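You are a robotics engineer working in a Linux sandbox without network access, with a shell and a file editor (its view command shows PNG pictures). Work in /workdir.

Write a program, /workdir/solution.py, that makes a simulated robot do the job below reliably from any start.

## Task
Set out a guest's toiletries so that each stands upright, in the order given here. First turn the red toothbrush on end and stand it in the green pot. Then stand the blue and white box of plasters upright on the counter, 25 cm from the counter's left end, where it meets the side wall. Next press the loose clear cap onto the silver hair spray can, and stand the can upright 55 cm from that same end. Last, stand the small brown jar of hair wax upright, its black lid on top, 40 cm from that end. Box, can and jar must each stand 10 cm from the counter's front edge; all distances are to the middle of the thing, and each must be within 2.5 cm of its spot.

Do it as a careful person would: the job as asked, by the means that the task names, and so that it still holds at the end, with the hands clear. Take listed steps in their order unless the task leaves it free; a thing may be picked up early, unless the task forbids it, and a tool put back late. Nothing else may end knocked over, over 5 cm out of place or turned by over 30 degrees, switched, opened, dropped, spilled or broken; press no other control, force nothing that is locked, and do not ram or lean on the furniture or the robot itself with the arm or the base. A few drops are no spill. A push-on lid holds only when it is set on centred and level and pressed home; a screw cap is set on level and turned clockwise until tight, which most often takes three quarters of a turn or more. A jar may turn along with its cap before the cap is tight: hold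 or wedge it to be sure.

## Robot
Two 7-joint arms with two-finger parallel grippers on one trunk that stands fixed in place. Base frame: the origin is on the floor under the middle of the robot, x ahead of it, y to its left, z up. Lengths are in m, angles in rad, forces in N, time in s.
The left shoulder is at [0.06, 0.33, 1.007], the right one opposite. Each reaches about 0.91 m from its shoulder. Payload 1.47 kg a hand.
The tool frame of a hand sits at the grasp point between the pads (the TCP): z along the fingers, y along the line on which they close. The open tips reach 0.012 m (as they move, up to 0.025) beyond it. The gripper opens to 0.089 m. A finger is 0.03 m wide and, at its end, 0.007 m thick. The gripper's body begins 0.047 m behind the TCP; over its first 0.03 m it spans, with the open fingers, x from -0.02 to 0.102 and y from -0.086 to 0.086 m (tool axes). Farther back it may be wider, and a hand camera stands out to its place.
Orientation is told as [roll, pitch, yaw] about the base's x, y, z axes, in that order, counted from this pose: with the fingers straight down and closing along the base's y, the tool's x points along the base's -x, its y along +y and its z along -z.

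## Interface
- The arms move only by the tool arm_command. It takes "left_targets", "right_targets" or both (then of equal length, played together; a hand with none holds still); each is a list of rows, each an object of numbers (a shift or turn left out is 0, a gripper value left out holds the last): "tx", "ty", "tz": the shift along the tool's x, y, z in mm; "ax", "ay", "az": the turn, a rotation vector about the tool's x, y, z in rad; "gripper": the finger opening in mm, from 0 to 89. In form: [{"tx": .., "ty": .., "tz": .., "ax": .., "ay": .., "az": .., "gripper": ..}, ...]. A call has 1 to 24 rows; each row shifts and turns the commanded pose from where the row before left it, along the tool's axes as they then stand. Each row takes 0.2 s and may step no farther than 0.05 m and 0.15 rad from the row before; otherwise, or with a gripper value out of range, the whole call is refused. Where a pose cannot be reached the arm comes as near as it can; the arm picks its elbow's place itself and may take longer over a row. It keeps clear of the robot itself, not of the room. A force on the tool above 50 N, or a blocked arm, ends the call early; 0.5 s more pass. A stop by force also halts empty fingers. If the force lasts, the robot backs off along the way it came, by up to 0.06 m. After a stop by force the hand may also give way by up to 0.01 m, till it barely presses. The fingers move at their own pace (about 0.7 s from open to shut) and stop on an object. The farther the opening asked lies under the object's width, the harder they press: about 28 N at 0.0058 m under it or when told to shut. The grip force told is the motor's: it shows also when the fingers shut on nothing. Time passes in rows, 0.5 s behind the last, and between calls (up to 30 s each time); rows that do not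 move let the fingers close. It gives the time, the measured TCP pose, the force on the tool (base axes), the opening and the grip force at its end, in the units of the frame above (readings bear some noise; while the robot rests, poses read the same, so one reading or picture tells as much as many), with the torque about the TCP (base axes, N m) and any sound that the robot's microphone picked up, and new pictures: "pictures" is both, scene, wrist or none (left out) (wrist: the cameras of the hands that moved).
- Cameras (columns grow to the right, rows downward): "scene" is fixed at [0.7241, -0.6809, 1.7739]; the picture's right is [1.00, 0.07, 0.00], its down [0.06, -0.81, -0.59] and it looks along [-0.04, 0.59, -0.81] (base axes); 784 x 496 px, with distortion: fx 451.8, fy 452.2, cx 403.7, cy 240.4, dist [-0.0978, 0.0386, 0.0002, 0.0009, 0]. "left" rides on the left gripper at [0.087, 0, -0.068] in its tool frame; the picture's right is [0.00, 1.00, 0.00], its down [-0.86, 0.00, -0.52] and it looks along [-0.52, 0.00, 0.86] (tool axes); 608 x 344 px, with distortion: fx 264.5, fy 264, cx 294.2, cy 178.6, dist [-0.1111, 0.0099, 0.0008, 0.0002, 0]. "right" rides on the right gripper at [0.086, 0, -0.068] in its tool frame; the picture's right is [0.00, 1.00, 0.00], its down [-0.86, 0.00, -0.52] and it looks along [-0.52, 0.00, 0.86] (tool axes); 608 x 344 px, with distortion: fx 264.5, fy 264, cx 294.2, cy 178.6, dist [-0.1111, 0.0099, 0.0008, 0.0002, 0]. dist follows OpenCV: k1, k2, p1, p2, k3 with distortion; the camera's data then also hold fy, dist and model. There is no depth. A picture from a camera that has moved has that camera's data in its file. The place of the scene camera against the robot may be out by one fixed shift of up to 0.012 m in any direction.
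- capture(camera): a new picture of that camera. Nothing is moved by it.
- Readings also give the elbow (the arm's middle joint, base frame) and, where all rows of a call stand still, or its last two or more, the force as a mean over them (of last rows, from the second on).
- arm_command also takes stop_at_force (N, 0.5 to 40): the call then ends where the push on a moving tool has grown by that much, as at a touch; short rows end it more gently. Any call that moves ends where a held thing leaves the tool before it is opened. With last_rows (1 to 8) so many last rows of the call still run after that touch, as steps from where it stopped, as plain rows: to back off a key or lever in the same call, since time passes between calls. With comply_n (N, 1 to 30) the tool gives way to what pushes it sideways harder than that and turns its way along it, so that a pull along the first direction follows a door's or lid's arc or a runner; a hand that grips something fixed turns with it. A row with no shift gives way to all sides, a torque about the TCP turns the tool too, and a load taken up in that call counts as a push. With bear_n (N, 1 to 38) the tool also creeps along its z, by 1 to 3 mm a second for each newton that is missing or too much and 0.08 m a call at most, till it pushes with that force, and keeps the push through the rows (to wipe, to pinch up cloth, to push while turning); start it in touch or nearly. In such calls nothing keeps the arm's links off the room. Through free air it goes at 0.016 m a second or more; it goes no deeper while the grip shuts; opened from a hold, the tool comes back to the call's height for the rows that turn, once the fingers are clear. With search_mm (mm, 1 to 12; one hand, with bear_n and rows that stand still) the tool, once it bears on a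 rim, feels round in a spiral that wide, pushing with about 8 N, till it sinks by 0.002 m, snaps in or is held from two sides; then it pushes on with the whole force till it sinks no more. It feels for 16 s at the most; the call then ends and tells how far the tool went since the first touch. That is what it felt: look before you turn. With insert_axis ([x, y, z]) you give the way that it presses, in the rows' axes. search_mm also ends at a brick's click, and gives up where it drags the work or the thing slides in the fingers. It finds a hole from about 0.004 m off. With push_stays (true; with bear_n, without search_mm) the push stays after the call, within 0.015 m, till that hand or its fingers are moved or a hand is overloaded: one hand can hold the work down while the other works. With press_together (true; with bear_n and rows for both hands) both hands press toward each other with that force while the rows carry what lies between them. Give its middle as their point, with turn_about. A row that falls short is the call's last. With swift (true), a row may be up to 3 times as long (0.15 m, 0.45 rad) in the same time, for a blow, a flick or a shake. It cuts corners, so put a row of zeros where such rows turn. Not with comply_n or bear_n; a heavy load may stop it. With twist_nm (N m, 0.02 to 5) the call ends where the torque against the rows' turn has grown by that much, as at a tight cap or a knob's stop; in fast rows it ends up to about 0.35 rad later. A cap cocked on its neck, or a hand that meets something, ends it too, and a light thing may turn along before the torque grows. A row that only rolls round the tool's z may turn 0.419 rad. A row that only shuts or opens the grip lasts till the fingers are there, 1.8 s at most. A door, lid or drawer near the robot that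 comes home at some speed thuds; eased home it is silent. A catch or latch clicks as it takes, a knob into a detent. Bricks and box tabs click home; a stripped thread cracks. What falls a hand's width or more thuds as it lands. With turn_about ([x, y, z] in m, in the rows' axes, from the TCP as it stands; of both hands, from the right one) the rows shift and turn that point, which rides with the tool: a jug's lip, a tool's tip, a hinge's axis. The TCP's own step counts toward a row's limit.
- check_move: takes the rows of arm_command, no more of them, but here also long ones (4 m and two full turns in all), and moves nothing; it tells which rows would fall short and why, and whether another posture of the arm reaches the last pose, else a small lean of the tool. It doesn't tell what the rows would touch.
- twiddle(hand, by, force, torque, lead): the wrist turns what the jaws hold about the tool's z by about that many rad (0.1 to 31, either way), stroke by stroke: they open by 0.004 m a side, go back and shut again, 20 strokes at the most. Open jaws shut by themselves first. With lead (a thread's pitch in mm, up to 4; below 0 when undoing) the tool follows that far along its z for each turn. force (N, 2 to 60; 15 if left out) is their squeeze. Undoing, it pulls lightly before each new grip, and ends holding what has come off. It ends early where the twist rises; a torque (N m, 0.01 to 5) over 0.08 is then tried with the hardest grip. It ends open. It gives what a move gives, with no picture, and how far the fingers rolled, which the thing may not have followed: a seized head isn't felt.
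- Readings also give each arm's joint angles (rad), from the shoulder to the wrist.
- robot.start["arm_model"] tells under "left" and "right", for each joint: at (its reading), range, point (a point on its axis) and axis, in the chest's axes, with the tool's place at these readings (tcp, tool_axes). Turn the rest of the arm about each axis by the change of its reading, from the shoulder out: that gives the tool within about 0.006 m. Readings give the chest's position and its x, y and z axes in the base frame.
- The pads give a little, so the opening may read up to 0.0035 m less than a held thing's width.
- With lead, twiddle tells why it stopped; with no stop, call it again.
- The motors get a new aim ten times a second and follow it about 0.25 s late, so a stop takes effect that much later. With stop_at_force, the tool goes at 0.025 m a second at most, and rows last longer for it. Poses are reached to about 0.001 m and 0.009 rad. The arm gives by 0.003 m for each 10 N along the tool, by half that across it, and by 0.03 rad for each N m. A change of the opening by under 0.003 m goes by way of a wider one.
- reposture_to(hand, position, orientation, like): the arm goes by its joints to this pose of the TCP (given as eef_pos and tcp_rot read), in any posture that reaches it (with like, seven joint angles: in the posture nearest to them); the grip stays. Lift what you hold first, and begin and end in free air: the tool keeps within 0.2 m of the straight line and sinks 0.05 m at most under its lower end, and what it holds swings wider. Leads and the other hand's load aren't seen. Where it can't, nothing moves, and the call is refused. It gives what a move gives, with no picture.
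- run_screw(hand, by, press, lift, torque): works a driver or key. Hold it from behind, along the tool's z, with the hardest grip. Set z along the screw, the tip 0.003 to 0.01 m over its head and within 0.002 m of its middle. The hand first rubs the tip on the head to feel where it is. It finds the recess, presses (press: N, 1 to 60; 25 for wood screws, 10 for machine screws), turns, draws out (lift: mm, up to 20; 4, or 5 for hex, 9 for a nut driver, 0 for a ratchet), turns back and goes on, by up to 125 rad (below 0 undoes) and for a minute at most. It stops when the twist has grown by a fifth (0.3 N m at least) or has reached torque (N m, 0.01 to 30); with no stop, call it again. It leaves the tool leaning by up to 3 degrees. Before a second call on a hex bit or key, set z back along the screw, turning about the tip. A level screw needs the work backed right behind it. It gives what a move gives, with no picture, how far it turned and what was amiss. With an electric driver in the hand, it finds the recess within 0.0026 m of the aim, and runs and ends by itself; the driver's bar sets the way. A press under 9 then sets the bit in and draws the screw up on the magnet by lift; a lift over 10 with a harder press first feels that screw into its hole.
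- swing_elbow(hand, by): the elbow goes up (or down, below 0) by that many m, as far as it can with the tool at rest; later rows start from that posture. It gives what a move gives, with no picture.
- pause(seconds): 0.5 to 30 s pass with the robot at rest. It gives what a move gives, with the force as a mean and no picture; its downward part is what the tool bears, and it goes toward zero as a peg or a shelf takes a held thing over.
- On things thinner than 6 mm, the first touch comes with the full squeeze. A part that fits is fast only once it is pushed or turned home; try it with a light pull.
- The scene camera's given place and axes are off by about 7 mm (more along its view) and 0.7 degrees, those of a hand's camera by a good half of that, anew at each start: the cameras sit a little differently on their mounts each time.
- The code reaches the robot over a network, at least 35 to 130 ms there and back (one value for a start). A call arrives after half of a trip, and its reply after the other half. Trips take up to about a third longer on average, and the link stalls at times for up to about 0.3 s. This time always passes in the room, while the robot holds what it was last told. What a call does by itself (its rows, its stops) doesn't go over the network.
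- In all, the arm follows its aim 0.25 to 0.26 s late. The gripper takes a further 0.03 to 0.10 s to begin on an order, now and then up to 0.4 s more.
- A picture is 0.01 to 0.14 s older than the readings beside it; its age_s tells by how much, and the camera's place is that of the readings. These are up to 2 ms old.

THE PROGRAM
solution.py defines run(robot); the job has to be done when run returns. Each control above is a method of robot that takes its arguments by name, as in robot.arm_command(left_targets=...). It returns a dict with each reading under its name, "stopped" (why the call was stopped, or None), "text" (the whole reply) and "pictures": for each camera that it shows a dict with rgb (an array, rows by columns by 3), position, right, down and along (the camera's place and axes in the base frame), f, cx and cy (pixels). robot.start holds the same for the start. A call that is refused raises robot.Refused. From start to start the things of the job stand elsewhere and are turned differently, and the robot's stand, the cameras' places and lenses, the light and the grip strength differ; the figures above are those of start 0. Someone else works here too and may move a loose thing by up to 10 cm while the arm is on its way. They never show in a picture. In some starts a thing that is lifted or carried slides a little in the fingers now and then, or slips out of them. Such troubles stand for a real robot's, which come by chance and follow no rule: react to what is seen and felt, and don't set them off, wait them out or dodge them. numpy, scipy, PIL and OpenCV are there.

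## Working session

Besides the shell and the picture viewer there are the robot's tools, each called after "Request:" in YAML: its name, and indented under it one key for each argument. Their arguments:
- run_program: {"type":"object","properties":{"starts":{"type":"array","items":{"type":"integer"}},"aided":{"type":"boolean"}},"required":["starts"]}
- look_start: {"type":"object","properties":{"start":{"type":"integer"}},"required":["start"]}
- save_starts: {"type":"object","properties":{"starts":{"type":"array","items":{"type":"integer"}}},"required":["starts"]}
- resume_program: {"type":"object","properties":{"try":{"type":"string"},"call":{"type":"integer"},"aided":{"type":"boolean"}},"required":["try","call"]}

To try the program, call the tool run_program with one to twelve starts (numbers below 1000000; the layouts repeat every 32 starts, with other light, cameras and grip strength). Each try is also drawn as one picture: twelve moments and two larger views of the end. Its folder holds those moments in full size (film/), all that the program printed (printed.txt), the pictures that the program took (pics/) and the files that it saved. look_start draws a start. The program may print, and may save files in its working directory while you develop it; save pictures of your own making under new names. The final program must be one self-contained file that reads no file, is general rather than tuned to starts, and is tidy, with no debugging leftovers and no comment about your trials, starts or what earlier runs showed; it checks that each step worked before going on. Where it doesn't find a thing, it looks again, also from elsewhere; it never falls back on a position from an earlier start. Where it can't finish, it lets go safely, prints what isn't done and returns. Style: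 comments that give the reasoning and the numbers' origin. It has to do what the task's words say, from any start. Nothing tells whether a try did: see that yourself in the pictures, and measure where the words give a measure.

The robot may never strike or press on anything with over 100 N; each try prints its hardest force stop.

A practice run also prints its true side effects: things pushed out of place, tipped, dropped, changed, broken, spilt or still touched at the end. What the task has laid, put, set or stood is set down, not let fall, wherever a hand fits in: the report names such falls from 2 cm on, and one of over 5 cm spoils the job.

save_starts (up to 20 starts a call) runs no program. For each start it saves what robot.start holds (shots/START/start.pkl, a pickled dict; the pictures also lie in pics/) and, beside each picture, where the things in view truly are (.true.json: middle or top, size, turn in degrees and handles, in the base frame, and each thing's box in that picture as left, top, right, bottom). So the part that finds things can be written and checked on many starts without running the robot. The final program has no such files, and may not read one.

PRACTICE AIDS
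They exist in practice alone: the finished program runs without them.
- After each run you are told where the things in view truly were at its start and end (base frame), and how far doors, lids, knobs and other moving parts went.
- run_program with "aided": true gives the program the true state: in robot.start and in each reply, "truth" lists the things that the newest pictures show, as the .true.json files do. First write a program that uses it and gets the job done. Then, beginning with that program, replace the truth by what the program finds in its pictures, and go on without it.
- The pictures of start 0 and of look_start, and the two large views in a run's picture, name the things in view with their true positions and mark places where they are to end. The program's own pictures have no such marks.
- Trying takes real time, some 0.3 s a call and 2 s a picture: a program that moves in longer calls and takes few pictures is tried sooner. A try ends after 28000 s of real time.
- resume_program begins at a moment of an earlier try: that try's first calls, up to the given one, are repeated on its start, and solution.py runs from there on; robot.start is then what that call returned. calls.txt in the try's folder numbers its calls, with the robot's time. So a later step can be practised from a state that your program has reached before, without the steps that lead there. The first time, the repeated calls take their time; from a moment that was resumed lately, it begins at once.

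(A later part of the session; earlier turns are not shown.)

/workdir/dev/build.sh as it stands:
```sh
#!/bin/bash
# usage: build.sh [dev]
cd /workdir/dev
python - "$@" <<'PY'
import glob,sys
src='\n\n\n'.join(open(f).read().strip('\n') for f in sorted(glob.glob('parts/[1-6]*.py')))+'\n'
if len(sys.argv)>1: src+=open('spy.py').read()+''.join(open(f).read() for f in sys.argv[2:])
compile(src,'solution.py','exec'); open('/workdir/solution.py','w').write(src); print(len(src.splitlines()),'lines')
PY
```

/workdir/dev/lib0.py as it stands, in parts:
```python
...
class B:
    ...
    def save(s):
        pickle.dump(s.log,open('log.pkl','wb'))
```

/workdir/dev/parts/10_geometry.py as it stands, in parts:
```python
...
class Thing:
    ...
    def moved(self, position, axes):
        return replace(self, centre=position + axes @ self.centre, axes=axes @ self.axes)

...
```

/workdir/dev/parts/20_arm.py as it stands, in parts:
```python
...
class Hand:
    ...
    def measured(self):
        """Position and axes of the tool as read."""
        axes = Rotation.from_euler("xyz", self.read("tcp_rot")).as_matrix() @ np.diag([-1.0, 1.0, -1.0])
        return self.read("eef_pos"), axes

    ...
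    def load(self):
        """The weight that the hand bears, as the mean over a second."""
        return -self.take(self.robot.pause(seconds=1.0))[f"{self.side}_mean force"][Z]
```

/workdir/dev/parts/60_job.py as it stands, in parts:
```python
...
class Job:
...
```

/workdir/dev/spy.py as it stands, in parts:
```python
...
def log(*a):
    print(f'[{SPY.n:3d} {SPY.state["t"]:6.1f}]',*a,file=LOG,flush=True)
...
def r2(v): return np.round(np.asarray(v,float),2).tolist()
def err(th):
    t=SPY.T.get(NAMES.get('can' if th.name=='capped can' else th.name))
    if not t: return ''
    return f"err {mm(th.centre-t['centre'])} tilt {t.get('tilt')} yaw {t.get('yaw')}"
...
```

View /workdir/dev/m1.png

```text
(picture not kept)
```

```bash
cd /workdir/dev; cat parts/30_plan.py
```

```text
# ---------------------------------------------------------------------------
# Planning: many candidate routes are costed at once and the cheapest is taken
# ---------------------------------------------------------------------------

LEAST_CLEARANCE = 0.004     # twice what the calibrated cameras err by
EASY_CLEARANCE = 0.035      # more room than this earns nothing
LIFT = 0.015                # a thing rides this high over the counter, so a slip does little harm
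HOVER = 0.03                # the tips wait this high over a thing for the last look
OVER_ALL = COUNTER_Z + 0.26  # with the TCP this high, the tips clear the capped can
HEADINGS = np.radians(np.arange(-180, 180, 15))


def carried_points(poses, balls):
    """Centres (3, ball, ...) of balls given in the tool frame, at any shape of poses."""
    axes = np.moveaxis(tool_axes(poses), (-1, -2), (0, 1)).astype(np.float32)
    points = np.swapaxes(np.tensordot(balls[:, :3].astype(np.float32), axes, 1), 0, 1)
    return points + np.moveaxis(poses[..., :3], -1, 0)[:, None].astype(np.float32)


def least(distances, radii):
    """The least clearance of any ball, from the distances (ball, ...) of their centres."""
    return (distances - radii.astype(np.float32).reshape((-1,) + (1,) * (distances.ndim - 1))).min(0)


class Scene:
    """What a hand has to keep clear of. Its fingers may come close to the things in near.
    A plan for later is made with a reserve, so that it still works when its time comes."""

    def __init__(self, counter, things, other, near=(), reserve=False):
        self.counter, self.things, self.near = counter, list(things), near
        self.margin = 0.003 * reserve
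        # The robot swings its elbow about once a joint nears its end, so 0.12 rad are kept in hand.
        self.joint_margin = 0.12 + 0.12 * reserve
        position, axes = other.measured()
        links, radii = other.arm.link_balls(other.arm.forward(other.joints[None])[0][0])
        self.other = (np.vstack([links, position - 0.06 * axes[:, 2], position - 0.17 * axes[:, 2]]),
                      np.r_[radii, 0.12, 0.08])

    def hand_clearance(self, poses, gap):
        balls = hand_balls(gap)
        points = carried_points(poses, balls)
        room = self.counter.room_distance(points)
        # The fingers' height over the counter is set by the grasp itself.
        body = points[:, FINGER_BALLS:]
        close = self.counter.top_distance(body)
        for thing in self.things:
            if thing.name in self.near:
                close = np.minimum(close, thing.distance(body) + 0.01)
            else:
                room = np.minimum(room, thing.distance(points))
        return np.minimum(least(room, balls[:, 3]), least(close, balls[FINGER_BALLS:, 3])) - self.margin

    def load_clearance(self, poses, held):
        """The held thing's distance from other things, and its height over the counter."""
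        balls = held.balls()
        points = carried_points(poses, balls)
        room = self.counter.room_distance(points)
        for thing in self.things:
            room = np.minimum(room, thing.distance(points))
        return least(room, balls[:, 3]) - self.margin, least(points[2], balls[:, 3]) - COUNTER_Z

    def arm_clearances(self, arm, joint_points):
        """Those of the elbow, of the other links, and of the whole from the other arm. They are
        kept apart so that being tight in one respect is no excuse for the others."""
        centres, radii = arm.link_balls(joint_points)
        points = np.moveaxis(centres, (-1, -2), (0, 1))
        room = np.minimum(self.counter.room_distance(points), self.counter.top_distance(points))
        for thing in self.things:
            room = np.minimum(room, thing.distance(points))
        # Toward the other arm, the hand counts as two more balls.
        points = np.concatenate([points, np.moveaxis(joint_points[..., 6:, :], (-1, -2), (0, 1))], 1)
        apart = np.inf
        for centre, radius in zip(*self.other):
            apart = np.minimum(apart, np.sqrt(sum((row - c) ** 2 for row, c in zip(points, centre))) - radius)
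        return np.array([least(room[:2], radii[:2]), least(room[2:], radii[2:]),
                         least(apart, np.r_[radii, 0.08, 0.08])]) - 3 * self.margin


def tightness(clearance, begins_tight=True):
    """Cost of the clearances along paths. A path that begins too tight may not lose room again."""
    so_far = np.maximum.accumulate(clearance, axis=-1)
    needed = np.minimum(LEAST_CLEARANCE, so_far - 0.002) if begins_tight else LEAST_CLEARANCE
    lack = np.clip(1 - clearance / EASY_CLEARANCE, 0, None) ** 2
    return np.where((clearance < needed).any(-1), np.inf, 3 * lack.max(-1) + 3 * lack.mean(-1))


def shape_cost(scene, routes, gap, held=None):
    """Cost of routes for the hand and its load alone: room, length and, if laden, height."""
    paths = subdivide(routes, 0.025, 0.25)
    legs = np.diff(routes, axis=1)
    cost = np.linalg.norm(legs[..., :3], axis=-1).sum(1) + 0.1 * np.abs(legs[..., 3:]).sum((1, 2))
    cost += tightness(scene.hand_clearance(paths, gap))
    tips = paths[:, 1:, Z] - lowest_tip(paths[:, 1:, TILT], gap)
    cost[tips.min(1) < COUNTER_Z - 0.001] = np.inf
    if held is not None:
        room, height = scene.load_clearance(paths, held)
        from_edge, _ = scene.counter.measure(carried_points(paths, held.centre[None])[:, 0])
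        too_low = height < np.minimum(0.006, np.minimum(height[:, :1], height[:, -1:]) - 0.002)
        # Should it slip out, it is to fall from low down and to topple onto the counter, not off it.
        cost += tightness(room) + 6 * height.mean(1) + 30 * np.clip(0.03 + held.half[2] - from_edge, 0, None).mean(1)
        cost[too_low.any(1)] = np.inf
    return cost


def arm_cost(scene, arm, joints, routes):
    """Cost of routes for the arm: reach, joint limits and room. Also the postures at their ends."""
    postures, points, misses = arm.follow(joints, subdivide(routes, 0.04, 0.2))
    spare = np.minimum(postures - arm.limits[:, 0], arm.limits[:, 1] - postures)
    # The elbow is stretched out at 0.4, and close to that it gains hardly any reach.
    spare[..., 3] = np.minimum(spare[..., 3], 0.7 * (postures[..., 3] - 0.43))
    # With the upper arm upright and joint 3 at a right angle, the elbow jumps to the side.
    spare[..., 1] = np.minimum(spare[..., 1], np.hypot(postures[..., 1], np.cos(postures[..., 2])) - 0.35)
    spare = spare.min(-1)
    jumps = np.abs(np.diff(postures, axis=1, prepend=postures[:, :1])).max((1, 2))
    cramped = np.clip(0.5 - spare, 0, None)
    cost = tightness(scene.arm_clearances(arm, points)).sum(0) + 2 * cramped[:, -1] + 2 * cramped.max(1) + jumps
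    needed = np.minimum(scene.joint_margin, spare[:, :1] - 0.02)
    bad = (misses.max(1) > 0.004) | (jumps > 0.6) | (spare < needed).any(1)
    return np.where(bad, np.inf, cost), postures[:, -1]


def rank_routes(scene, hand, joints, routes, cost, gap, held=None, tails=None):
    """Feasible routes as (cost, index, end posture), cheapest first. The arm must also
    manage the tails, which are further waypoints where the load meets its support."""
    order = np.argsort(cost)
    order = order[np.isfinite(cost[order])]
    ranked = []
    for first in range(0, len(order), 200):
        batch = order[first:first + 200]
        total = cost[batch] + shape_cost(scene, routes[batch], gap, held)
        batch, total = batch[np.isfinite(total)], total[np.isfinite(total)]
        if len(batch):
            whole = routes[batch] if tails is None else np.concatenate([routes[batch], tails[batch]], 1)
            extra, ends = arm_cost(scene, hand.arm, joints, whole)
            ranked += [entry for entry in zip(total + extra, batch, ends) if np.isfinite(entry[0])]
        # Costs only add up, so candidates that are dear from the outset cannot win any more.
        if ranked and (first >= 600 or cost[order[first:first + 201][-1]] > min(r[0] for r in ranked) - 1.0):
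            break
    return sorted(ranked, key=lambda entry: entry[0])


def unwound(hand, joints, pose, goals):
    """The goals with their headings turned by whole turns to keep joint 7 within its range."""
    def bearing(p):
        return np.arctan2(p[..., Y] - hand.shoulder[1], p[..., X] - hand.shoulder[0])
    # Joint 7 reads about the heading counted from the arm's bearing; the arms are mirror images.
    now = joints[6] * (1 if hand.side == "left" else -1)
    now += wrap(pose[HEADING] - bearing(pose) - now)
    goals = goals.copy()
    goals[:, HEADING] = (pose[HEADING] + wrap(goals[:, HEADING] - bearing(goals)) - now
                         + bearing(goals) - bearing(pose))
    return goals


def arches(pose, goals, heights):
    """Routes from a pose to each goal that rise to a height, cross over and sink.
    Returns them with the index of each one's goal."""
    routes, index = [], []
    for height in heights:
        rise, cross = np.tile(pose, (len(goals), 1)), goals.copy()
        rise[:, Z] = np.maximum(pose[Z], height)
        cross[:, Z] = np.maximum(goals[:, Z], height)
        routes.append(np.stack([np.tile(pose, (len(goals), 1)), rise, cross, goals], 1))
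        index.append(np.arange(len(goals)))
    return np.concatenate(routes), np.concatenate(index)


def detours(pose, goals, count=800):
    """Routes by way of two scattered poses, for an arm that cannot rise straight from where it is."""
    scatter = np.random.default_rng(0)
    index = scatter.integers(len(goals), size=count)
    first, second = scatter.uniform(-1, 1, (2, count, 6)) * [0.09, 0.09, 0.06, 0.5, 0.5, 0]
    first = raised(pose + first * scatter.uniform(0.3, 1, (count, 1)), 0.04)
    second += first + scatter.uniform(0.2, 0.8, (count, 1)) * (goals[index] - first)
    cross = goals[index]
    second[:, Z], cross[:, Z] = np.maximum([second[:, Z], cross[:, Z]], OVER_ALL)
    return np.stack([np.tile(pose, (count, 1)), first, second, cross, goals[index]], 1), index


def plan_travel(scene, hand, goals, cost, gap, tails=None):
    """Ways for an empty hand to any of the goals: (cost, goal's index, route, end posture).
    It goes over everything if it can, since things may be moved while it is on its way."""
    wound = unwound(hand, hand.joints, hand.pose, goals)
    for routes, index in (arches(hand.pose, wound, [OVER_ALL, OVER_ALL + 0.06]),
                          arches(hand.pose, wound, [COUNTER_Z, COUNTER_Z + 0.16]),
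                          detours(hand.pose, wound)):
        ends = None if tails is None else (tails + (wound - goals)[:, None])[index]
        ranked = rank_routes(scene, hand, hand.joints, routes, cost[index], gap, tails=ends)
        if ranked:
            return [(total, index[i], routes[i], end) for total, i, end in ranked]
    return []


def withdrawn(poses, held):
    """Where the open hand goes from a thing that it has set down: straight up, or back along
    the fingers if the thing stands far above them."""
    axes = tool_axes(poses)
    tall = apply(axes, held.centre)[..., Z] + held.half[2] * np.abs(apply(axes, held.up)[..., Z]) > 0.04
    away = np.where(tall[..., None], -0.07 * axes[..., 2], 0.06 * UP)
    return poses + np.concatenate([away, 0 * away], -1)


def plan_carry(scene, hand, joints, pose, held, gap, ends, cost, rise, near=()):
    """The best way to carry a held thing to rise above any of the end poses, or None.
    Returns (cost, route, end pose). On the way down the fingers may come close to near."""
    ends = unwound(hand, joints, pose, ends)
    descent = subdivide(np.stack([raised(ends, rise), ends, withdrawn(ends, held)], 1), 0.02, 1)
    scene.near, kept = near, scene.near
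    cost = cost + tightness(scene.hand_clearance(descent, min(gap + 0.025, OPEN)), begins_tight=False)
    scene.near = kept
    cost += tightness(scene.load_clearance(raised(ends, rise)[:, None], held)[0], begins_tight=False)
    best = np.argsort(cost)[:24]
    best = best[np.isfinite(cost[best])]
    if not len(best):
        return None
    ends, cost = ends[best], cost[best]
    goals = raised(ends, rise)
    lifted = raised(pose, max(0.0, LIFT - scene.load_clearance(pose, held)[1]))
    routes, index = [], []
    way = goals[:, :2] - pose[:2]
    sideways = unit(way) @ [[0, 1], [-1, 0]]
    # The middle waypoint lies part of the way along, perhaps to one side; the thing gets
    # there at the height of the lift or higher, and with none or all of its turning done.
    for along, aside, extra in product((0.0, 0.5), (0, -0.06, 0.06, -0.13, 0.13), (0, 0.04, 0.08, 0.13, 0.23)):
        for climb_first, turned in ((True, 0.5), (False, 0.0), (False, 1.0)):
            if climb_first and not extra or along == 0 and aside == 0 and not climb_first and not turned:
                continue
            first = np.tile(raised(lifted, extra * climb_first), (len(goals), 1))
            middle = lifted + turned * (goals - lifted)
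            middle[:, :2] = pose[:2] + along * way + aside * sideways
            middle[:, Z] = lifted[Z] + extra
            last = goals.copy()
            last[:, Z] = np.maximum(goals[:, Z], middle[:, Z])
            routes.append(np.stack([np.tile(pose, (len(goals), 1)), first, middle, last, goals], 1))
            index.append(np.c_[np.arange(len(goals)), np.full(len(goals), 6 * abs(aside) + 6 * extra)])
    routes, (index, detour) = np.concatenate(routes), np.concatenate(index).T
    index = index.astype(int)
    tails = np.stack([ends, withdrawn(ends, held)], 1)[index]
    ranked = rank_routes(scene, hand, joints, routes, cost[index] + detour, gap, held, tails)
    if not ranked:
        return None
    total, i, _ = ranked[0]
    return total, routes[i], ends[index[i]]


def holding_poses(held, places, floor=COUNTER_Z, lean=0.0):
    """Poses, for each place and heading, that hold a thing with its lowest point at the floor's
    height and its middle over the place: upright, or after a further tilt by lean."""
    # At tilt t the vertical is (sin t, 0, -cos t) in the tool frame.
    poses = np.zeros((len(HEADINGS), 6))
    poses[:, HEADING] = HEADINGS
    poses[:, TILT] = wrap(np.arctan2(held.up[0], -held.up[2]) + lean)
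    axes = tool_axes(poses)
    poses[:, :3] = (floor + held.moved(0, axes[0]).depth()) * UP - axes @ held.centre
    return (poses + np.pad(np.atleast_2d(places), ((0, 0), (0, 4)))[:, None]).reshape(-1, 6)


@dataclass
class Grasp:
    pose: np.ndarray
    width: float      # of the thing between the pads
    held: Thing       # the thing in the tool frame once the fingers are shut
    cost: float

    @property
    def opening(self):
        """15 mm of play on each side, but less for the thin brush: the hand is slimmer then."""
        return min(self.width + min(0.03, 1.7 * self.width), OPEN)


def grasps_of(thing, into):
    """Ways to take hold of a thing, standing or lying, to bring it into another or onto the counter."""
    found = []

    def add(point, heading, tilt, width, cost, roll=0.0, gripped=thing):
        pose = np.r_[point, heading, tilt, roll]
        # The tips stay 2 mm off the counter.
        pose[Z] = max(pose[Z], COUNTER_Z + 0.002 + lowest_tip(tilt, width))
        found.append(Grasp(pose, width, gripped.seen_from(pose[:3], tool_axes(pose)), cost))

    top = thing.centre + thing.depth() * UP
    if abs(thing.up[2]) < 0.7:
        # Lying: the fingers lean toward its foot, so they still point down once it stands.
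        # To keep off a neighbour, the hand can shift along the thing or roll round it.
        along = np.arctan2(thing.up[1], thing.up[0])
        width = 2 * thing.half[0 if abs(thing.axes[2, 0]) < 0.7 else 1]
        offset = {"box": 0.02, "can": 0.0, "capped can": 0.0}.get(thing.name, 0.005)
        leans, shifts, rolls = np.arange(0, 51, 10), (0, -0.01, 0.01), (0,) if thing.name == "box" else (0, -0.15, 0.15)
        if thing.name == "brush" and into:
            # By the neck, which stays above the pot's rim. It lies so low that the tips have to be level.
            width, offset, leans, shifts, rolls = 0.009, 0.034, (0,), (0, 0.004, -0.008), (0,)
        elif thing.name == "brush":
            # To be laid elsewhere, the thick handle will do.
            offset, leans, shifts = -0.04, np.arange(-40, 41, 10), (0, -0.018, 0.018, -0.036, 0.036)
        for lean, shift, roll in product(np.radians(leans), shifts, rolls):
            point, cost = thing.centre + (offset + shift) * thing.up, 60 * abs(shift) + 6 * abs(roll)
            for heading, tilt in ((along, -lean), (along + np.pi, lean)):
                back = -tool_axes([0, 0, 0, heading, tilt, roll])[:, 2]
                if thing.name == "brush":
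                    # Only the tips get hold of it, and the more firmly the flatter they meet the counter.
                    add(point + 0.017 * back, heading, tilt, width, cost + 6 * abs(lean) + 20 * abs(roll), roll)
                else:
                    add(point + 0.005 * back, heading, tilt, width, cost + 2 * (lean - 0.6) ** 2, roll)
    elif thing.name == "box":
        # Across its thickness. Beside the wall the hand can shift along the box, lean along it,
        # or roll, which tips the box over its lower edge a little as the fingers shut.
        level = thing.axes[:, 0] * [1, 1, 0]
        for flip, tilt, shift, roll in product((0, np.pi), np.radians(np.arange(-40, 41, 10)),
                                               (0, -0.011, 0.011, -0.022, 0.022), np.radians([0, -5, 5, -9, 9])):
            heading = np.arctan2(level[1], level[0]) + flip
            lean = turn(2, heading) @ turn(0, roll) @ turn(2, -heading)
            hinge = np.r_[thing.centre[:2], COUNTER_Z] - np.sign(roll) * thing.half[1] * turn(2, heading)[:, 1]
            tipped = thing.moved(hinge - lean @ hinge, lean)
            point = hinge + lean @ (top - 0.010 * UP + shift * unit(level) - hinge)
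            add(point, heading, tilt, 2 * thing.half[1],
                1.2 * abs(tilt) + 30 * abs(shift) + 8 * abs(roll), roll, tipped)
    else:
        # Round things from any side; the bare can only by its body, well under the button.
        under_top = {"can": 0.085, "jar": 0.012}.get(thing.name, 0.014)
        tilts = [60, 75, 90] if thing.name == "can" else [0, 12, 24, 36, 48]
        for heading, tilt in product(HEADINGS, np.radians(tilts)):
            add(top - under_top * UP, heading, tilt, 2 * thing.half[0], 1.5 * tilt)
    return found
```

```bash
cd /workdir/dev; cat probe.py; cat rp.py | head -40; sed -n 110,322p parts/60_job.py
```

```text
import numpy as np
def show(robot,tag):
    got={}
    for c in ('left','right','scene'):
        r=robot.capture(camera=c)
        for t in r.get('truth') or []:
            if t['name'].startswith('toothbrush'): got[t['name']]=t
    b=got.get('toothbrush',{}); p=got.get('toothbrush pot',{})
    print(tag,'brush',b.get('centre'),'tilt',b.get('tilt'),'yaw',b.get('yaw'),'pot',p.get('centre') or p.get('top'))
def run(robot):
    s=robot.start
    print({k:s.get(k) for k in('t','right_eef_pos','right_tcp_rot','right_force','right_finger_gap','stopped')})
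    show(robot,'now')
# rebuild a Job from a logged picture entry
import pickle,glob,sys,types,numpy as np
src='\n\n\n'.join(open(f).read().strip('\n') for f in sorted(glob.glob('/workdir/dev/parts/[1-6]*.py')))+'\n'
open('/tmp/rp_all.py','w').write(src); S=types.ModuleType('rp_all'); sys.modules['rp_all']=S; exec(compile(src,'/tmp/rp_all.py','exec'),S.__dict__)
def r2(v): return np.round(np.asarray(v,float),2).tolist()
def job(run,i):
    e=pickle.load(open(f'/workdir/runs/{run}/log.pkl','rb'))[i]
    st=pickle.load(open(f'/workdir/shots/{int(run.split("start")[1])%32}/start.pkl','rb'))
    R=types.SimpleNamespace(start=dict(e['state'],arm_model=st['arm_model']))
    j=S.Job(R); w=j.world; w.counter=S.Counter(*e['counter'])
    for t in e['things']: w.things[t[0]]=S.Thing(*t)
    for h in w.hands:
        t=e['held'][h.side]; h.held=t and S.Thing(*t); h.width=h.gap; h.mount=e['mounts'][h.side]
    j.e=e; return j
def index(run,n):
    return [i for i,e in enumerate(pickle.load(open(f'/workdir/runs/{run}/log.pkl','rb'))) if e['n']==n][0]
    def holder(self, name):
        return next((hand for hand in self.world.hands if hand.held and hand.held.name == name), None)

    def plan_pick(self, hand, name, goal, without):
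        """The best grasp from which the thing can go on to its goal, and the route to above it."""
        thing, world = self.things[name], self.world
        grasps = grasps_of(thing, goal.into)
        gap = grasps[0].opening
        poses = np.array([grasp.pose for grasp in grasps])
        top = thing.centre[2] + thing.depth()
        rise = np.maximum(0.05, top + HOVER + lowest_tip(poses[:, TILT], gap) - poses[:, Z])
        descent = subdivide(np.stack([raised(poses, rise), poses], 1), 0.02, 1)
        cost = tightness(world.scene(hand, without, near=(name,)).hand_clearance(descent, gap), begins_tight=False)
        cost += [grasp.cost for grasp in grasps]
        ways = plan_travel(world.scene(hand, without), hand, raised(poses, rise), cost, gap, poses[:, None])
        best, tried = (np.inf, None, None), set()
        for total, i, route, joints in ways:
            kind = tuple(np.round(poses[i, HEADING:] * [1, 20, 20]))     # like grasps fare alike
            if kind in tried:
                continue
            tried.add(kind)
            grasp = replace(grasps[i], pose=raised(route[-1], -rise[i]))
            carry = plan_carry(world.scene(hand, (name, *without), reserve=True), hand, joints, grasp.pose,
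                               grasp.held, grasp.width, *goal.poses(grasp.held), goal.rise, goal.into)
            if carry and total + carry[0] < best[0]:
                best = total + carry[0], grasp, route
            if len(tried) >= (4 if best[1] else 24):
                break
        return best[1:]

    def expect(self, thing, within):
        """Raise unless a thing was seen where it was, and that close."""
        if thing.name in self.world.missing:
            raise Trouble(f"the {thing.name} is not where it was")
        now = self.things[thing.name]
        if np.linalg.norm(now.centre - thing.centre) > within or np.trace(now.axes.T @ thing.axes) < 2.9:
            raise Trouble(f"the {thing.name} has moved")
        return now

    def choose(self, name, goal, without=()):
        """Hand, grasp and route to take a thing to its goal, were some others not there; or None."""
        # The hand on whose side the thing and its goal lie gets the first try.
        for hand in self.world.hands[::1 if self.things[name].centre[Y] + goal.place[Y] > -0.1 else -1]:
            self.world.stand_by(self.world.other(hand))
            if hand.twisted:
                self.world.overhead(hand, np.clip(hand.pose[Y], -0.34, 0.2))
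            grasp, route = self.plan_pick(hand, name, goal, without)
            if grasp:
                return hand, grasp, route
        return None

    def make_way(self, name, goal):
        """No hand can take a thing to its goal: move it or a neighbour aside, or bring the two closer."""
        if name == "brush":
            goal = self.aside(name)
            if self.choose(name, goal):
                return self.put(name, goal)
        ends = np.array([self.things[name].centre[:2], goal.place])
        for other in [other for other in self.things if other not in (name, "brush", "pot", *goal.into)]:
            close = np.linalg.norm(ends - self.things[other].centre[:2], axis=1).min() < 0.2
            if close and self.choose(name, goal, without=(other,)):
                steps = len(self.steps_left())
                self.put(other, self.aside(other, away=ends))
                if len(self.steps_left()) > steps:
                    # The neighbour is to go back to its spot next, so this one has to leave first.
                    self.put(name, self.aside(name))
                return None
        if np.linalg.norm(ends[0] - ends[1]) > 0.2 or "can" not in goal.into:
            return self.put(name, self.aside(name, near=goal.place))
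        return self.put("can", self.aside("can", near=self.spot("capped can"), away=ends[1:]))

    def pick(self, name, goal):
        self.empty_hands()
        world, thing = self.world, self.things[name]
        choice = self.choose(name, goal)
        if choice is None:
            raise NoWay(name, goal)
        hand, grasp, route = choice

        hand.grip(grasp.opening)
        known = dict(self.things)
        if route[-2, Z] > route[-1, Z] + 0.04:
            self.go(hand, route[1:-1])
            world.look(hand)
            for other in known.values():
                self.expect(other, 0.02)
            route = route[-2:]
        self.go(hand, route[1:])
        world.look(hand, name)
        for other in known.values():
            self.expect(other, 0.02)

        # The grasp follows what the close look tells.
        now = self.things[name]
        swing = now.axes @ thing.axes.T
        pose = grasp.pose.copy()
        pose[:3] = now.centre + swing @ (pose[:3] - thing.centre)
        pose[HEADING] += np.arctan2(swing[1, 0], swing[0, 0])
        hover = raised(pose, hand.pose[Z] - pose[Z])
        self.go(hand, [hover])
        if name == "cap" and self.cap_in_doubt and now.upright:
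            self.feel_for_top(hand, now)
            hand.grip(grasp.opening)
        try:
            self.close_on(hand, now, pose, grasp)
        except Trouble:
            hand.grip(grasp.opening)
            hand.move([hover], 0.02)
            raise
        return hand

    def feel_for_top(self, hand, cap):
        """The clear cap looks the same either way up, so the shut tips feel whether they go into it."""
        hover, inside = hand.pose, hand.pose.copy()
        inside[:3] = cap.centre - tip_reach(0) * tool_axes(hover)[:, 2]
        inside[Z] = cap.centre[Z] + cap.half[Z] + lowest_tip(hover[TILT], 0) - 0.008
        hand.grip(0)
        self.go(hand, [raised(inside, 0.02)], 0.01)
        closed = hand.feel(inside, TOUCH)
        self.go(hand, [raised(inside, 0.02), hover], 0.01)
        if not closed:
            self.things["cap"] = replace(cap, axes=cap.axes @ turn(1, np.pi))
            raise Trouble("the cap stands upside down")
        self.cap_in_doubt = False

    def close_on(self, hand, thing, pose, grasp):
        if hand.feel(raised(pose, 0.003), 4, 0.01):
            self.world.missing.add(thing.name)
            raise Trouble(f"the hand met something on its way down to the {thing.name}")
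        self.world.track(self.world.view(hand), thing.name)
        self.expect(thing, 0.008)
        if thing.name == "brush":
            # Tips that are 3 mm up ride over the thin neck, so they feel for the counter and
            # keep in light touch with it (0.5 mm makes under 2 N).
            hand.grip(grasp.width + 0.007)
            hand.feel(raised(pose, -0.008), 2, 0.002)
            hand.move([raised(hand.pose, -0.0005)])
        else:
            hand.move([pose])
        hand.grip(0)
        # The pads give by up to 3.5 mm.
        if not max(grasp.width - 0.007, 0.003) < hand.gap < grasp.width + 0.008:
            self.world.missing.add(thing.name)
            raise Trouble(f"the fingers missed the {thing.name}")
        held = grasp.held.moved(pose[:3], tool_axes(pose)).seen_from(*hand.measured())
        held.centre[1] = grasp.held.centre[1]       # the fingers centre it
        hand.held, hand.width = held, hand.gap
        del self.things[thing.name]

    # --- Carrying and setting down -----------------------------------------

    def go(self, hand, route, *steps, **options):
        stopped = hand.move(route, *steps, **options)
        self.check_hold(hand)
        if stopped:
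            raise Trouble(f"the {hand.side} arm was stopped: {stopped}")

    def check_hold(self, hand):
        """Raise if the fingers have closed up, as the held thing is gone then."""
        if hand.held and hand.gap < 0.6 * hand.width:
            name = hand.held.name
            self.let_go(hand)
            self.world.missing.add(name)
            raise Trouble(f"the {name} slipped out of the fingers")

    def carry(self, hand, goal):
        """Bring the held thing over its goal, allowing for slides in the fingers and for things
        that were moved meanwhile. Returns the end pose, which then lies straight below."""
        world = self.world
        for _ in range(5):
            world.stand_by(world.other(hand))
            plan = plan_carry(world.scene(hand), hand, hand.joints, hand.pose, hand.held, hand.width,
                              *goal.poses(hand.held), goal.rise, goal.into)
            if plan is None:
                raise Trouble(f"no way to carry the {hand.held.name}")
            _, route, end = plan
            chosen = np.argmin(np.abs(wrap(goal.poses(hand.held)[0] - end)).sum(1))
            known = dict(self.things)
            self.go(hand, route[1:2], 0.015)
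            self.go(hand, route[2:-1], 0.02, 0.1)
            # A thing that has slid down in the fingers meets what is under it early.
            if hand.feel(route[-1], 6, 0.02):
                self.go(hand, [raised(hand.pose, LIFT)], 0.015)
            self.check_hold(hand)
            views = world.look(hand, *goal.into)
            if world.missing.intersection(goal.into):
                self.blind[goal.into[0]].append(end[HEADING])
                raise Trouble(f"the {goal.into[0]} is not where it was")
            if goal.into:
                # The hand's own camera sees the cap well, but the thin brush only edge on.
                hand.held = fit_in_hand(views[:1 + (hand.held.name == "brush")], hand.held, hand.measured())
            change = wrap(goal.poses(hand.held)[0][chosen] - end)
            shifted = max(np.linalg.norm(self.things[name].centre - known[name].centre) for name in known)
            if np.linalg.norm(change[:2]) < 0.008 and abs(change[TILT]) < 0.06 and shifted < 0.015:
                end = end + change
                self.go(hand, [raised(end, hand.pose[Z] - end[Z])], 0.003, 0.03)
                return end
        raise Trouble(f"the {hand.held.name} does not come to rest over its place")

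    def let_go(self, hand):
        """Open the fingers and draw back. The thing is taken to be where it was held."""
        thing = hand.held.moved(*hand.measured())
        hand.grip(hand.width + 0.025)
        hand.held = None
        self.things[thing.name] = thing
        self.world.slant.pop(thing.name, None)
        return thing

    def set_down(self, hand, end, goal):
        """Lower the held thing until it rests, let go, and withdraw."""
        touched = hand.feel(raised(end, -0.03), TOUCH)
        self.check_hold(hand)
        for name in goal.into:
```

```bash
cd /workdir/runs/067_start3081/pics; python - <<'E'
from PIL import Image
import json
fs=['017_right','020_right','025_right','036_right']
out=Image.new('RGB',(1216,688))
for i,f in enumerate(fs):
    out.paste(Image.open(f+'.png'),(608*(i%2),344*(i//2))); j=json.load(open(f+'.json')); print(f,{k:j[k] for k in j if k in('position','along','t')})
out.save('/workdir/dev/m2.png')
E
```

```text
017_right {'position': [0.4817, -0.2664, 1.1441], 'along': [0.1429, -0.4936, -0.8578]}
020_right {'position': [0.4822, -0.2681, 0.9612], 'along': [0.1423, -0.4939, -0.8578]}
025_right {'position': [0.4824, -0.269, 0.9142], 'along': [0.1389, -0.4951, -0.8576]}
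036_right {'position': [0.5642, -0.3134, 0.9875], 'along': [0.6489, -0.6427, 0.4073]}
```

View /workdir/dev/m2.png

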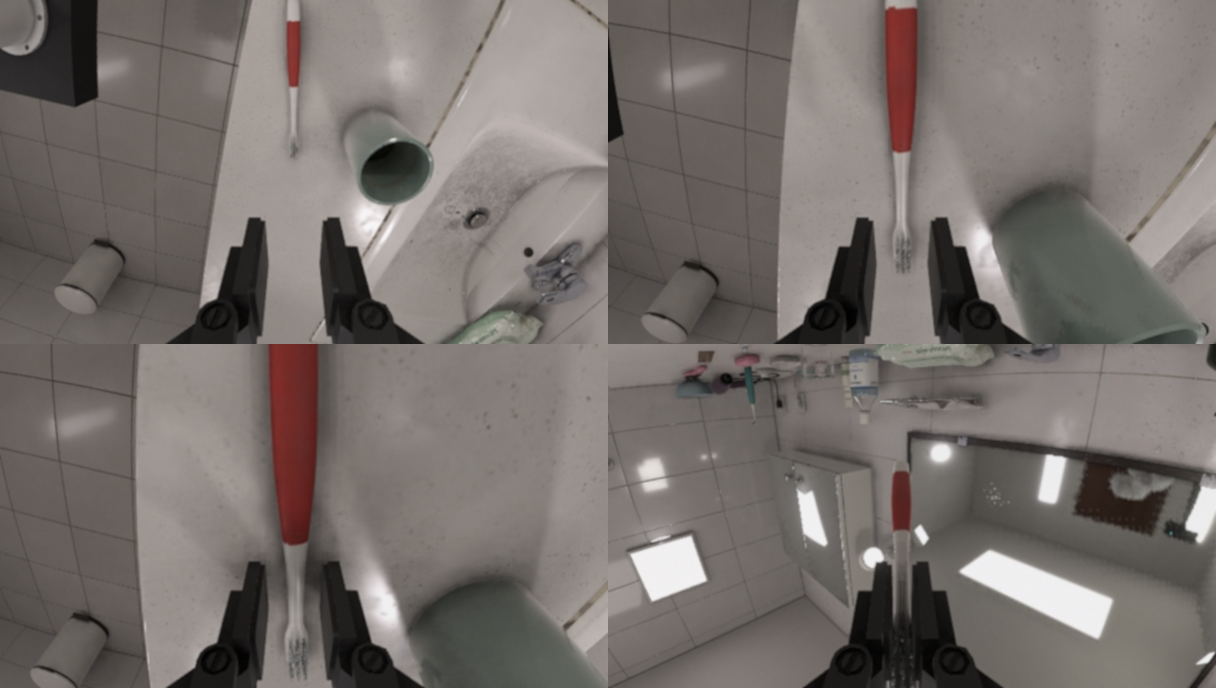

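```bash
cd /workdir/dev; cp probe.py ../solution.py
```

```text
(no output)
```

Request:
resume_program:
  try: "067_start3081"
  call: 25
  aided: true

```text
start 3081: the program ran to its end; ended at 60 s after 3 calls; force stops 0; side effects: toothbrush is still touched; picture: runs/068_start3081/film.png
truly, at the start (base frame, m): toothbrush middle [0.498, -0.327, 0.824], turned -74.0 degrees; toothbrush pot top [0.613, -0.361, 0.822], turned -141.0 degrees; box of plasters middle [0.482, 0.391, 0.868], turned -40.0 degrees; short counter top [0.815, 0.17, 0.816], turned -90.0 degrees; hair spray can middle [0.606, -0.11, 0.91], turned -179.0 degrees; hair wax tin middle [0.63, 0.08, 0.85], turned -90.0 degrees; spray button middle [0.606, -0.11, 1.013], slid to -0.0 (shut 0.0, open 0.003); wax tin lid middle [0.63, 0.08, 0.88], turned -90.0 degrees; hair spray cap middle [0.63, 0.18, 0.846], turned -90.0 degrees
truly, at the end (base frame, m): toothbrush middle [0.497, -0.327, 0.839], turned -74.0 degrees; toothbrush pot top [0.613, -0.361, 0.822], turned -141.0 degrees; box of plasters middle [0.482, 0.391, 0.868], turned -40.0 degrees; short counter top [0.815, 0.17, 0.816], turned -90.0 degrees; hair spray can middle [0.606, -0.11, 0.91], turned -179.0 degrees; hair wax tin middle [0.63, 0.08, 0.85], turned -90.0 degrees; toothbrush pot middle [0.613, -0.361, 0.866], turned -141.0 degrees; spray button middle [0.606, -0.11, 1.013], slid to -0.0 (shut 0.0, open 0.003); left cupboard door middle [0.459, -0.291, 0.443], turned to 0.0 degrees (shut 0.0, open 95.0); sponge middle [0.78, -0.03, 0.832]; wax tin lid middle [0.63, 0.08, 0.88], turned -90.0 degrees
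truly, parts that move: spray button slides from 0 (shut) to 3 (open) mm: -0 at the start, -0 to -0 on the way, -0 at the end; left cupboard door turns from 0 (shut) to 95 (open) degrees: 0 at the start, 0 to 0 on the way, 0 at the end
{'t': 59.8, 'right_eef_pos': [0.5043, -0.3523, 0.8551], 'right_tcp_rot': [-0.003, 0.0, -1.29], 'right_force': [0.8, -0.4, -0.3], 'right_finger_gap': 0.0106, 'stopped': None}
now brush [0.497, -0.327, 0.839] tilt 0 yaw -74.0 pot [0.613, -0.361, 0.866]
```

Request:
resume_program:
  try: "067_start3081"
  call: 26
  aided: true

```text
start 3081: the program ran to its end; ended at 63 s after 3 calls; force stops 0; side effects: none; picture: runs/069_start3081/film.png
truly, at the start (base frame, m): toothbrush middle [0.498, -0.327, 0.824], turned -74.0 degrees; toothbrush pot top [0.613, -0.361, 0.822], turned -141.0 degrees; box of plasters middle [0.482, 0.391, 0.868], turned -40.0 degrees; short counter top [0.815, 0.17, 0.816], turned -90.0 degrees; hair spray can middle [0.606, -0.11, 0.91], turned -179.0 degrees; hair wax tin middle [0.63, 0.08, 0.85], turned -90.0 degrees; spray button middle [0.606, -0.11, 1.013], slid to -0.0 (shut 0.0, open 0.003); wax tin lid middle [0.63, 0.08, 0.88], turned -90.0 degrees; hair spray cap middle [0.63, 0.18, 0.846], turned -90.0 degrees
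truly, at the end (base frame, m): toothbrush middle [0.59, -0.455, 0.824], turned -71.0 degrees; toothbrush pot top [0.613, -0.361, 0.822], turned -141.0 degrees; box of plasters middle [0.482, 0.391, 0.868], turned -40.0 degrees; short counter top [0.815, 0.17, 0.816], turned -90.0 degrees; hair spray can middle [0.606, -0.11, 0.91], turned -179.0 degrees; hair wax tin middle [0.63, 0.08, 0.85], turned -90.0 degrees; toothbrush pot middle [0.613, -0.361, 0.866], turned -141.0 degrees; spray button middle [0.606, -0.11, 1.013], slid to -0.0 (shut 0.0, open 0.003); sponge middle [0.78, -0.03, 0.832]; wax tin lid middle [0.63, 0.08, 0.88], turned -90.0 degrees
truly, parts that move: spray button slides from 0 (shut) to 3 (open) mm: -0 at the start, -0 to -0 on the way, -0 at the end; left cupboard door turns from 0 (shut) to 95 (open) degrees: 0 at the start, 0 to 0 on the way, 0 at the end
{'t': 62.9, 'right_eef_pos': [0.5752, -0.3593, 1.0034], 'right_tcp_rot': [-0.002, -0.295, -1.188], 'right_force': [0.9, 0.4, 0.1], 'right_finger_gap': 0.0, 'stopped': 'stopped in row 13 (right hand): the held thing left the tool; the commanded pose is now the measured one'}
now brush [0.59, -0.455, 0.824] tilt 0 yaw -71.0 pot [0.613, -0.361, 0.866]
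```

```bash
cd /workdir/dev; ./build.sh; ls ../runs | tail -3
```

```text
1945 lines
067_start3091
068_start3081
069_start3081
```

```bash
cd /workdir/dev; cat hook_rel.py | head -30; cat > hook_carry.py <<'E'

# stop after the brush's first carry; log the route and the truth of the brush after each leg
_pc=plan_carry
def plan_carry(scene,hand,joints,pose,held,*a,**k):
    r=_pc(scene,hand,joints,pose,held,*a,**k)
    if hand.held and r: log('route',[r2(p) for p in r[1]])
    return r
_go=Job.go
def _g(j,hand,route,*a,**k):
    if not(hand.held and hand.held.name=='brush'): return _go(j,hand,route,*a,**k)
    try: _go(j,hand,route,*a,**k)
    finally:
        SPY.capture(camera='scene'); b=SPY.T['toothbrush']
        log('   leg',r2(hand.pose),round(hand.gap,4),'brush',b['centre'],b.get('tilt'),'pot',SPY.T['toothbrush pot']['centre'], hand.held and err(hand.held.moved(*hand.measured())))
Job.go=_g
_pb=Job.pot_brush
def _p(j):
    _pb(j); raise SystemExit
Job.pot_brush=_p
_run2=run
def run(robot):
    try: _run2(robot)
    except SystemExit: pass
E
./build.sh dev hook_carry.py
```

```text
def true_brush(j,hand):
    for h in (hand,j.world.other(hand)):
        j.world.robot.capture(camera=h.side)
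        if 'toothbrush' in SPY.log[-1]['fresh']: break
    t=SPY.T['toothbrush']; e,y=np.radians([t['tilt'],t['yaw']])
    return np.array(t['centre']),np.array([np.cos(e)*np.cos(y),np.cos(e)*np.sin(y),np.sin(e)]),t
def pot_brush(j):
    goal=j.into_pot(); hand=j.holder('brush') or j.pick('brush',goal); end=j.carry(hand,goal)
    pot=np.array(SPY.T['toothbrush pot']['centre'][:2]); held=hand.held; width=hand.width
    up=tool_axes(end)@held.up; out=unit(up[:2]); base=np.arctan2(held.up[0],-held.up[2]); sign=np.sign(wrap(end[TILT]-base))
    inner=abs(end[TILT])<np.pi/2
    def pose_for(centre,up,held):
        p=end.copy(); p[HEADING]+=wrap(np.arctan2(up[1],up[0])-np.arctan2(out[1],out[0])); p[TILT]=wrap(base+sign*np.arccos(up[2]))
        p[:3]=centre-tool_axes(p)@held.centre; return p
    res=[]; first=True; side=np.array([-out[1],out[0]])
    for lean,off,lat in CONFIGS:
        u=np.r_[out*np.sin(lean),np.cos(lean)]
        p=pose_for(np.r_[pot+out*off*1e-3+side*lat*1e-3,COUNTER_Z+POT_FLOOR+.095*u[2]],u,held)
        if first: hand.move([raised(p,hand.pose[Z]-p[Z])],.005,.03); first=False
        hand.move([raised(p,.012)],.005,.04); hand.feel(raised(p,-.03),TOUCH)
        c0,u0,t0=true_brush(j,hand)
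        hand.grip(width+.025); hand.load()
        c,u1,t=true_brush(j,hand); pot1=np.array(SPY.T['toothbrush pot']['centre'][:2])
        res.append(f"{off},{lat}:{1e3*(c0[:2]-pot)@out:.0f},{1e3*(c0[:2]-pot)@side:.0f}>{1e3*(c[:2]-pot1)@out:.0f},{1e3*(c[:2]-pot1)@side:.0f} z{1e3*c[2]:.0f}"); pot=pot1
        if c[2]<.912: break
        u1=unit(c-(c0-.095*u))
        hand.move([pose_for(c,u1,held)] if 0 else [hand.pose+np.r_[(c-c0)[:2]*1.36,0,0,0,0]],.005,.05); hand.grip(0)
        if hand.gap<.004: break
        c2,_,_=true_brush(j,hand); u1=unit(c2-(c0-.095*u)); pos,ax=hand.measured()
2064 lines
```

Request:
run_program:
  starts: [3081]
  aided: true

```text
start 3081: the program ran to its end; ended at 106 s after 50 calls; force stops 0; side effects: none; picture: runs/070_start3081/film.png
truly, at the start (base frame, m): toothbrush middle [0.498, -0.327, 0.824], turned -74.0 degrees; toothbrush pot top [0.613, -0.361, 0.822], turned -141.0 degrees; box of plasters middle [0.482, 0.391, 0.868], turned -40.0 degrees; short counter top [0.815, 0.17, 0.816], turned -90.0 degrees; hair spray can middle [0.606, -0.11, 0.91], turned -179.0 degrees; hair wax tin middle [0.63, 0.08, 0.85], turned -90.0 degrees; spray button middle [0.606, -0.11, 1.013], slid to -0.0 (shut 0.0, open 0.003); wax tin lid middle [0.63, 0.08, 0.88], turned -90.0 degrees; hair spray cap middle [0.63, 0.18, 0.846], turned -90.0 degrees
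truly, at the end (base frame, m): toothbrush middle [0.662, -0.419, 0.877], turned 107.0 degrees; toothbrush pot top [0.615, -0.362, 0.822], turned -137.0 degrees; box of plasters middle [0.482, 0.391, 0.868], turned -40.0 degrees; short counter top [0.815, 0.17, 0.816], turned -90.0 degrees; hair spray can middle [0.606, -0.11, 0.91], turned -179.0 degrees; hair wax tin middle [0.63, 0.08, 0.85], turned -90.0 degrees; toothbrush pot middle [0.615, -0.362, 0.866], turned -137.0 degrees; spray button middle [0.606, -0.11, 1.013], slid to -0.0 (shut 0.0, open 0.003); wax tin lid middle [0.63, 0.08, 0.88], turned -90.0 degrees
truly, parts that move: spray button slides from 0 (shut) to 3 (open) mm: -0 at the start, -0 to -0 on the way, -0 at the end; left cupboard door turns from 0 (shut) to 95 (open) degrees: 0 at the start, 0 to 0 on the way, 0 at the end; soap pump slides from 0 (shut) to 15 (open) mm: -0 at the start, -0 to -0 on the way, -0 at the end
```

```bash
cd /workdir/dev; ./build.sh; R=$(ls ../runs | tail -1); grep -v "fit n=\|  view " ../runs/$R/log.txt | cut -c1-330
```

```text
1945 lines
[  0    0.0]    calib [86.8, 0.8, -71.4, -3.0] 0.57
[  0    0.0]    calib [87.8, 0.0, -65.2, 3.5] 0.48
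[  0    0.0]    counter [429.5, 482.0] 0.0 0.14 true [430.0, 480.0]
[  3   10.0]   straightened right [0.3, -0.41, -0.26, 2.06, -0.14, 0.98, 0.09] -> [-0.07, -0.39, 0.04, 2.06, 0.04, 0.98, -0.05] [0.0, -0.2, 0.3, -0.4, -1.0, 0.0]
[  9   20.3]    counter [430.5, 484.0] -0.001 0.25 true [430.0, 480.0]
[ 10   38.4] plan_pick right brush [0.5, -0.35, 0.84, 1.86, 0.0, 0.0] 1.7s
[ 19   53.5]    feel 4 False short of aim [0.4, 0.7, -0.1] F [0.1, 0.5, -0.1] gap 0.0245
[ 22   56.4]    feel 2 True short of aim [0.4, 0.5, 7.0] F [-0.3, -0.1, 1.0] gap 0.0154
[ 24   58.2]   holding brush 0.0109 err [-0.4, -1.2, -1.0] tilt 0 yaw -74.0
[ 24   58.2] route [[0.5, -0.35, 0.84, 1.85, 0.0, 0.0], [0.5, -0.35, 0.86, 1.85, 0.0, 0.0], [0.56, -0.36, 0.99, 1.85, 0.0, 0.0], [0.62, -0.37, 1.06, 2.36, -1.45, 0.0], [0.62, -0.37, 1.06, 2.36, -1.45, 0.0]]
[ 26   60.8]    leg [0.5, -0.35, 0.86, 1.85, 0.0, 0.0] 0.0109 brush [0.498, -0.327, 0.838] 0 pot [0.613, -0.361, 0.866] err [-0.3, -1.0, -1.1] tilt 0 yaw -74.0
[ 29   67.5]    leg [0.62, -0.37, 1.06, 2.36, -1.45, 0.0] 0.0109 brush [0.642, -0.406, 1.019] 110 pot [0.615, -0.362, 0.866] err [-12.0, 27.0, 17.2] tilt 110 yaw 111.0
[ 30   68.4]    feel 6 False short of aim [0.4, -0.0, 0.2] F [-0.3, -0.9, -0.1] gap 0.0109
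[ 34   74.3]     inhand brush shift [0.0, 0.0, -0.0] turn 0.000 | old err [-11.4, 27.0, 17.3] tilt 110 yaw 112.0 | new err [-11.4, 27.0, 17.3] tilt 110 yaw 112.0
[ 35   74.3]    leg [0.62, -0.37, 1.06, 2.36, -1.45, 0.0] 0.0109 brush [0.641, -0.406, 1.019] 110 pot [0.615, -0.362, 0.866] err [-11.4, 27.0, 17.3] tilt 110 yaw 112.0
[ 35   74.3]   carried to [0.62, -0.37, 0.94, 2.36, -1.45, 0.0] 0.0109 4.8s brush err [-11.4, 27.0, 17.3] tilt 110 yaw 112.0
[ 37   77.0]    leg [0.61, -0.35, 1.06, 2.36, -1.45, 0.0] 0.0109 brush [0.63, -0.392, 1.019] 110 pot [0.615, -0.362, 0.866] err [-12.3, 26.7, 17.5] tilt 110 yaw 112.0
[ 39   84.7]    feel 2.5 True short of aim [-0.5, 1.5, 32.2] F [-0.3, -0.3, 0.8] gap 0.0109
[ 41   86.3]   let go brush [631.9, -380.4, 919.4] up [0.08, -0.09, 0.99] x [0.7, -0.7, -0.12] err [-12.1, 18.6, 22.4] tilt 114 yaw 109.0
[ 46   98.1]       inpot s=0.02 brush [637.5, -352.1, 916.9] up [-0.03, -0.04, 1.0] x [-0.0, 1.0, 0.04] err [-24.5, 66.9, 39.9] tilt 111 yaw 107.0
[ 48  101.8]       inpot s=0.01 brush [650.0, -364.6, 908.7] up [0.13, -0.39, 0.91] x [-0.0, 0.92, 0.39] err [-12.0, 54.4, 31.7] tilt 111 yaw 107.0
[ 50  106.1]       inpot s=0.02 brush [643.7, -365.2, 914.9] up [-0.06, -0.2, 0.98] x [-0.0, 0.98, 0.2] err [-18.3, 53.8, 37.9] tilt 111 yaw 107.0
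[ 50  106.1] END pot [614.0, -360.0, 866.0] up [0.0, 0.0, 1.0] x [1.0, 0.0, 0.0] err [-1.0, 2.0, 0.0] tilt 0 yaw -137.0
[ 50  106.1] END jar [629.8, 80.6, 852.0] up [0.0, 0.0, 1.0] x [1.0, 0.0, 0.0] err [-0.2, 0.6, 2.0] tilt 0 yaw -90.0
[ 50  106.1] END box [482.6, 391.6, 868.5] up [0.0, 0.0, 1.0] x [0.76, -0.65, 0.0] err [0.6, 0.6, 0.5] tilt 0 yaw -40.0
[ 50  106.1] END can [605.9, -110.0, 918.5] up [0.0, 0.0, 1.0] x [1.0, 0.0, 0.0] err [-0.1, -0.0, 8.5] tilt 0 yaw -179.0
[ 50  106.1] END cap [630.3, 180.9, 846.0] up [0.0, 0.0, 1.0] x [1.0, 0.0, 0.0] err [0.3, 0.9, 0.0] tilt 0 yaw -90.0
[ 50  106.1] END brush [672.6, -419.2, 823.0] up [-0.15, 0.99, 0.0] x [-0.0, 0.0, -1.0] err [10.6, -0.2, -54.0] tilt 111 yaw 107.0
```

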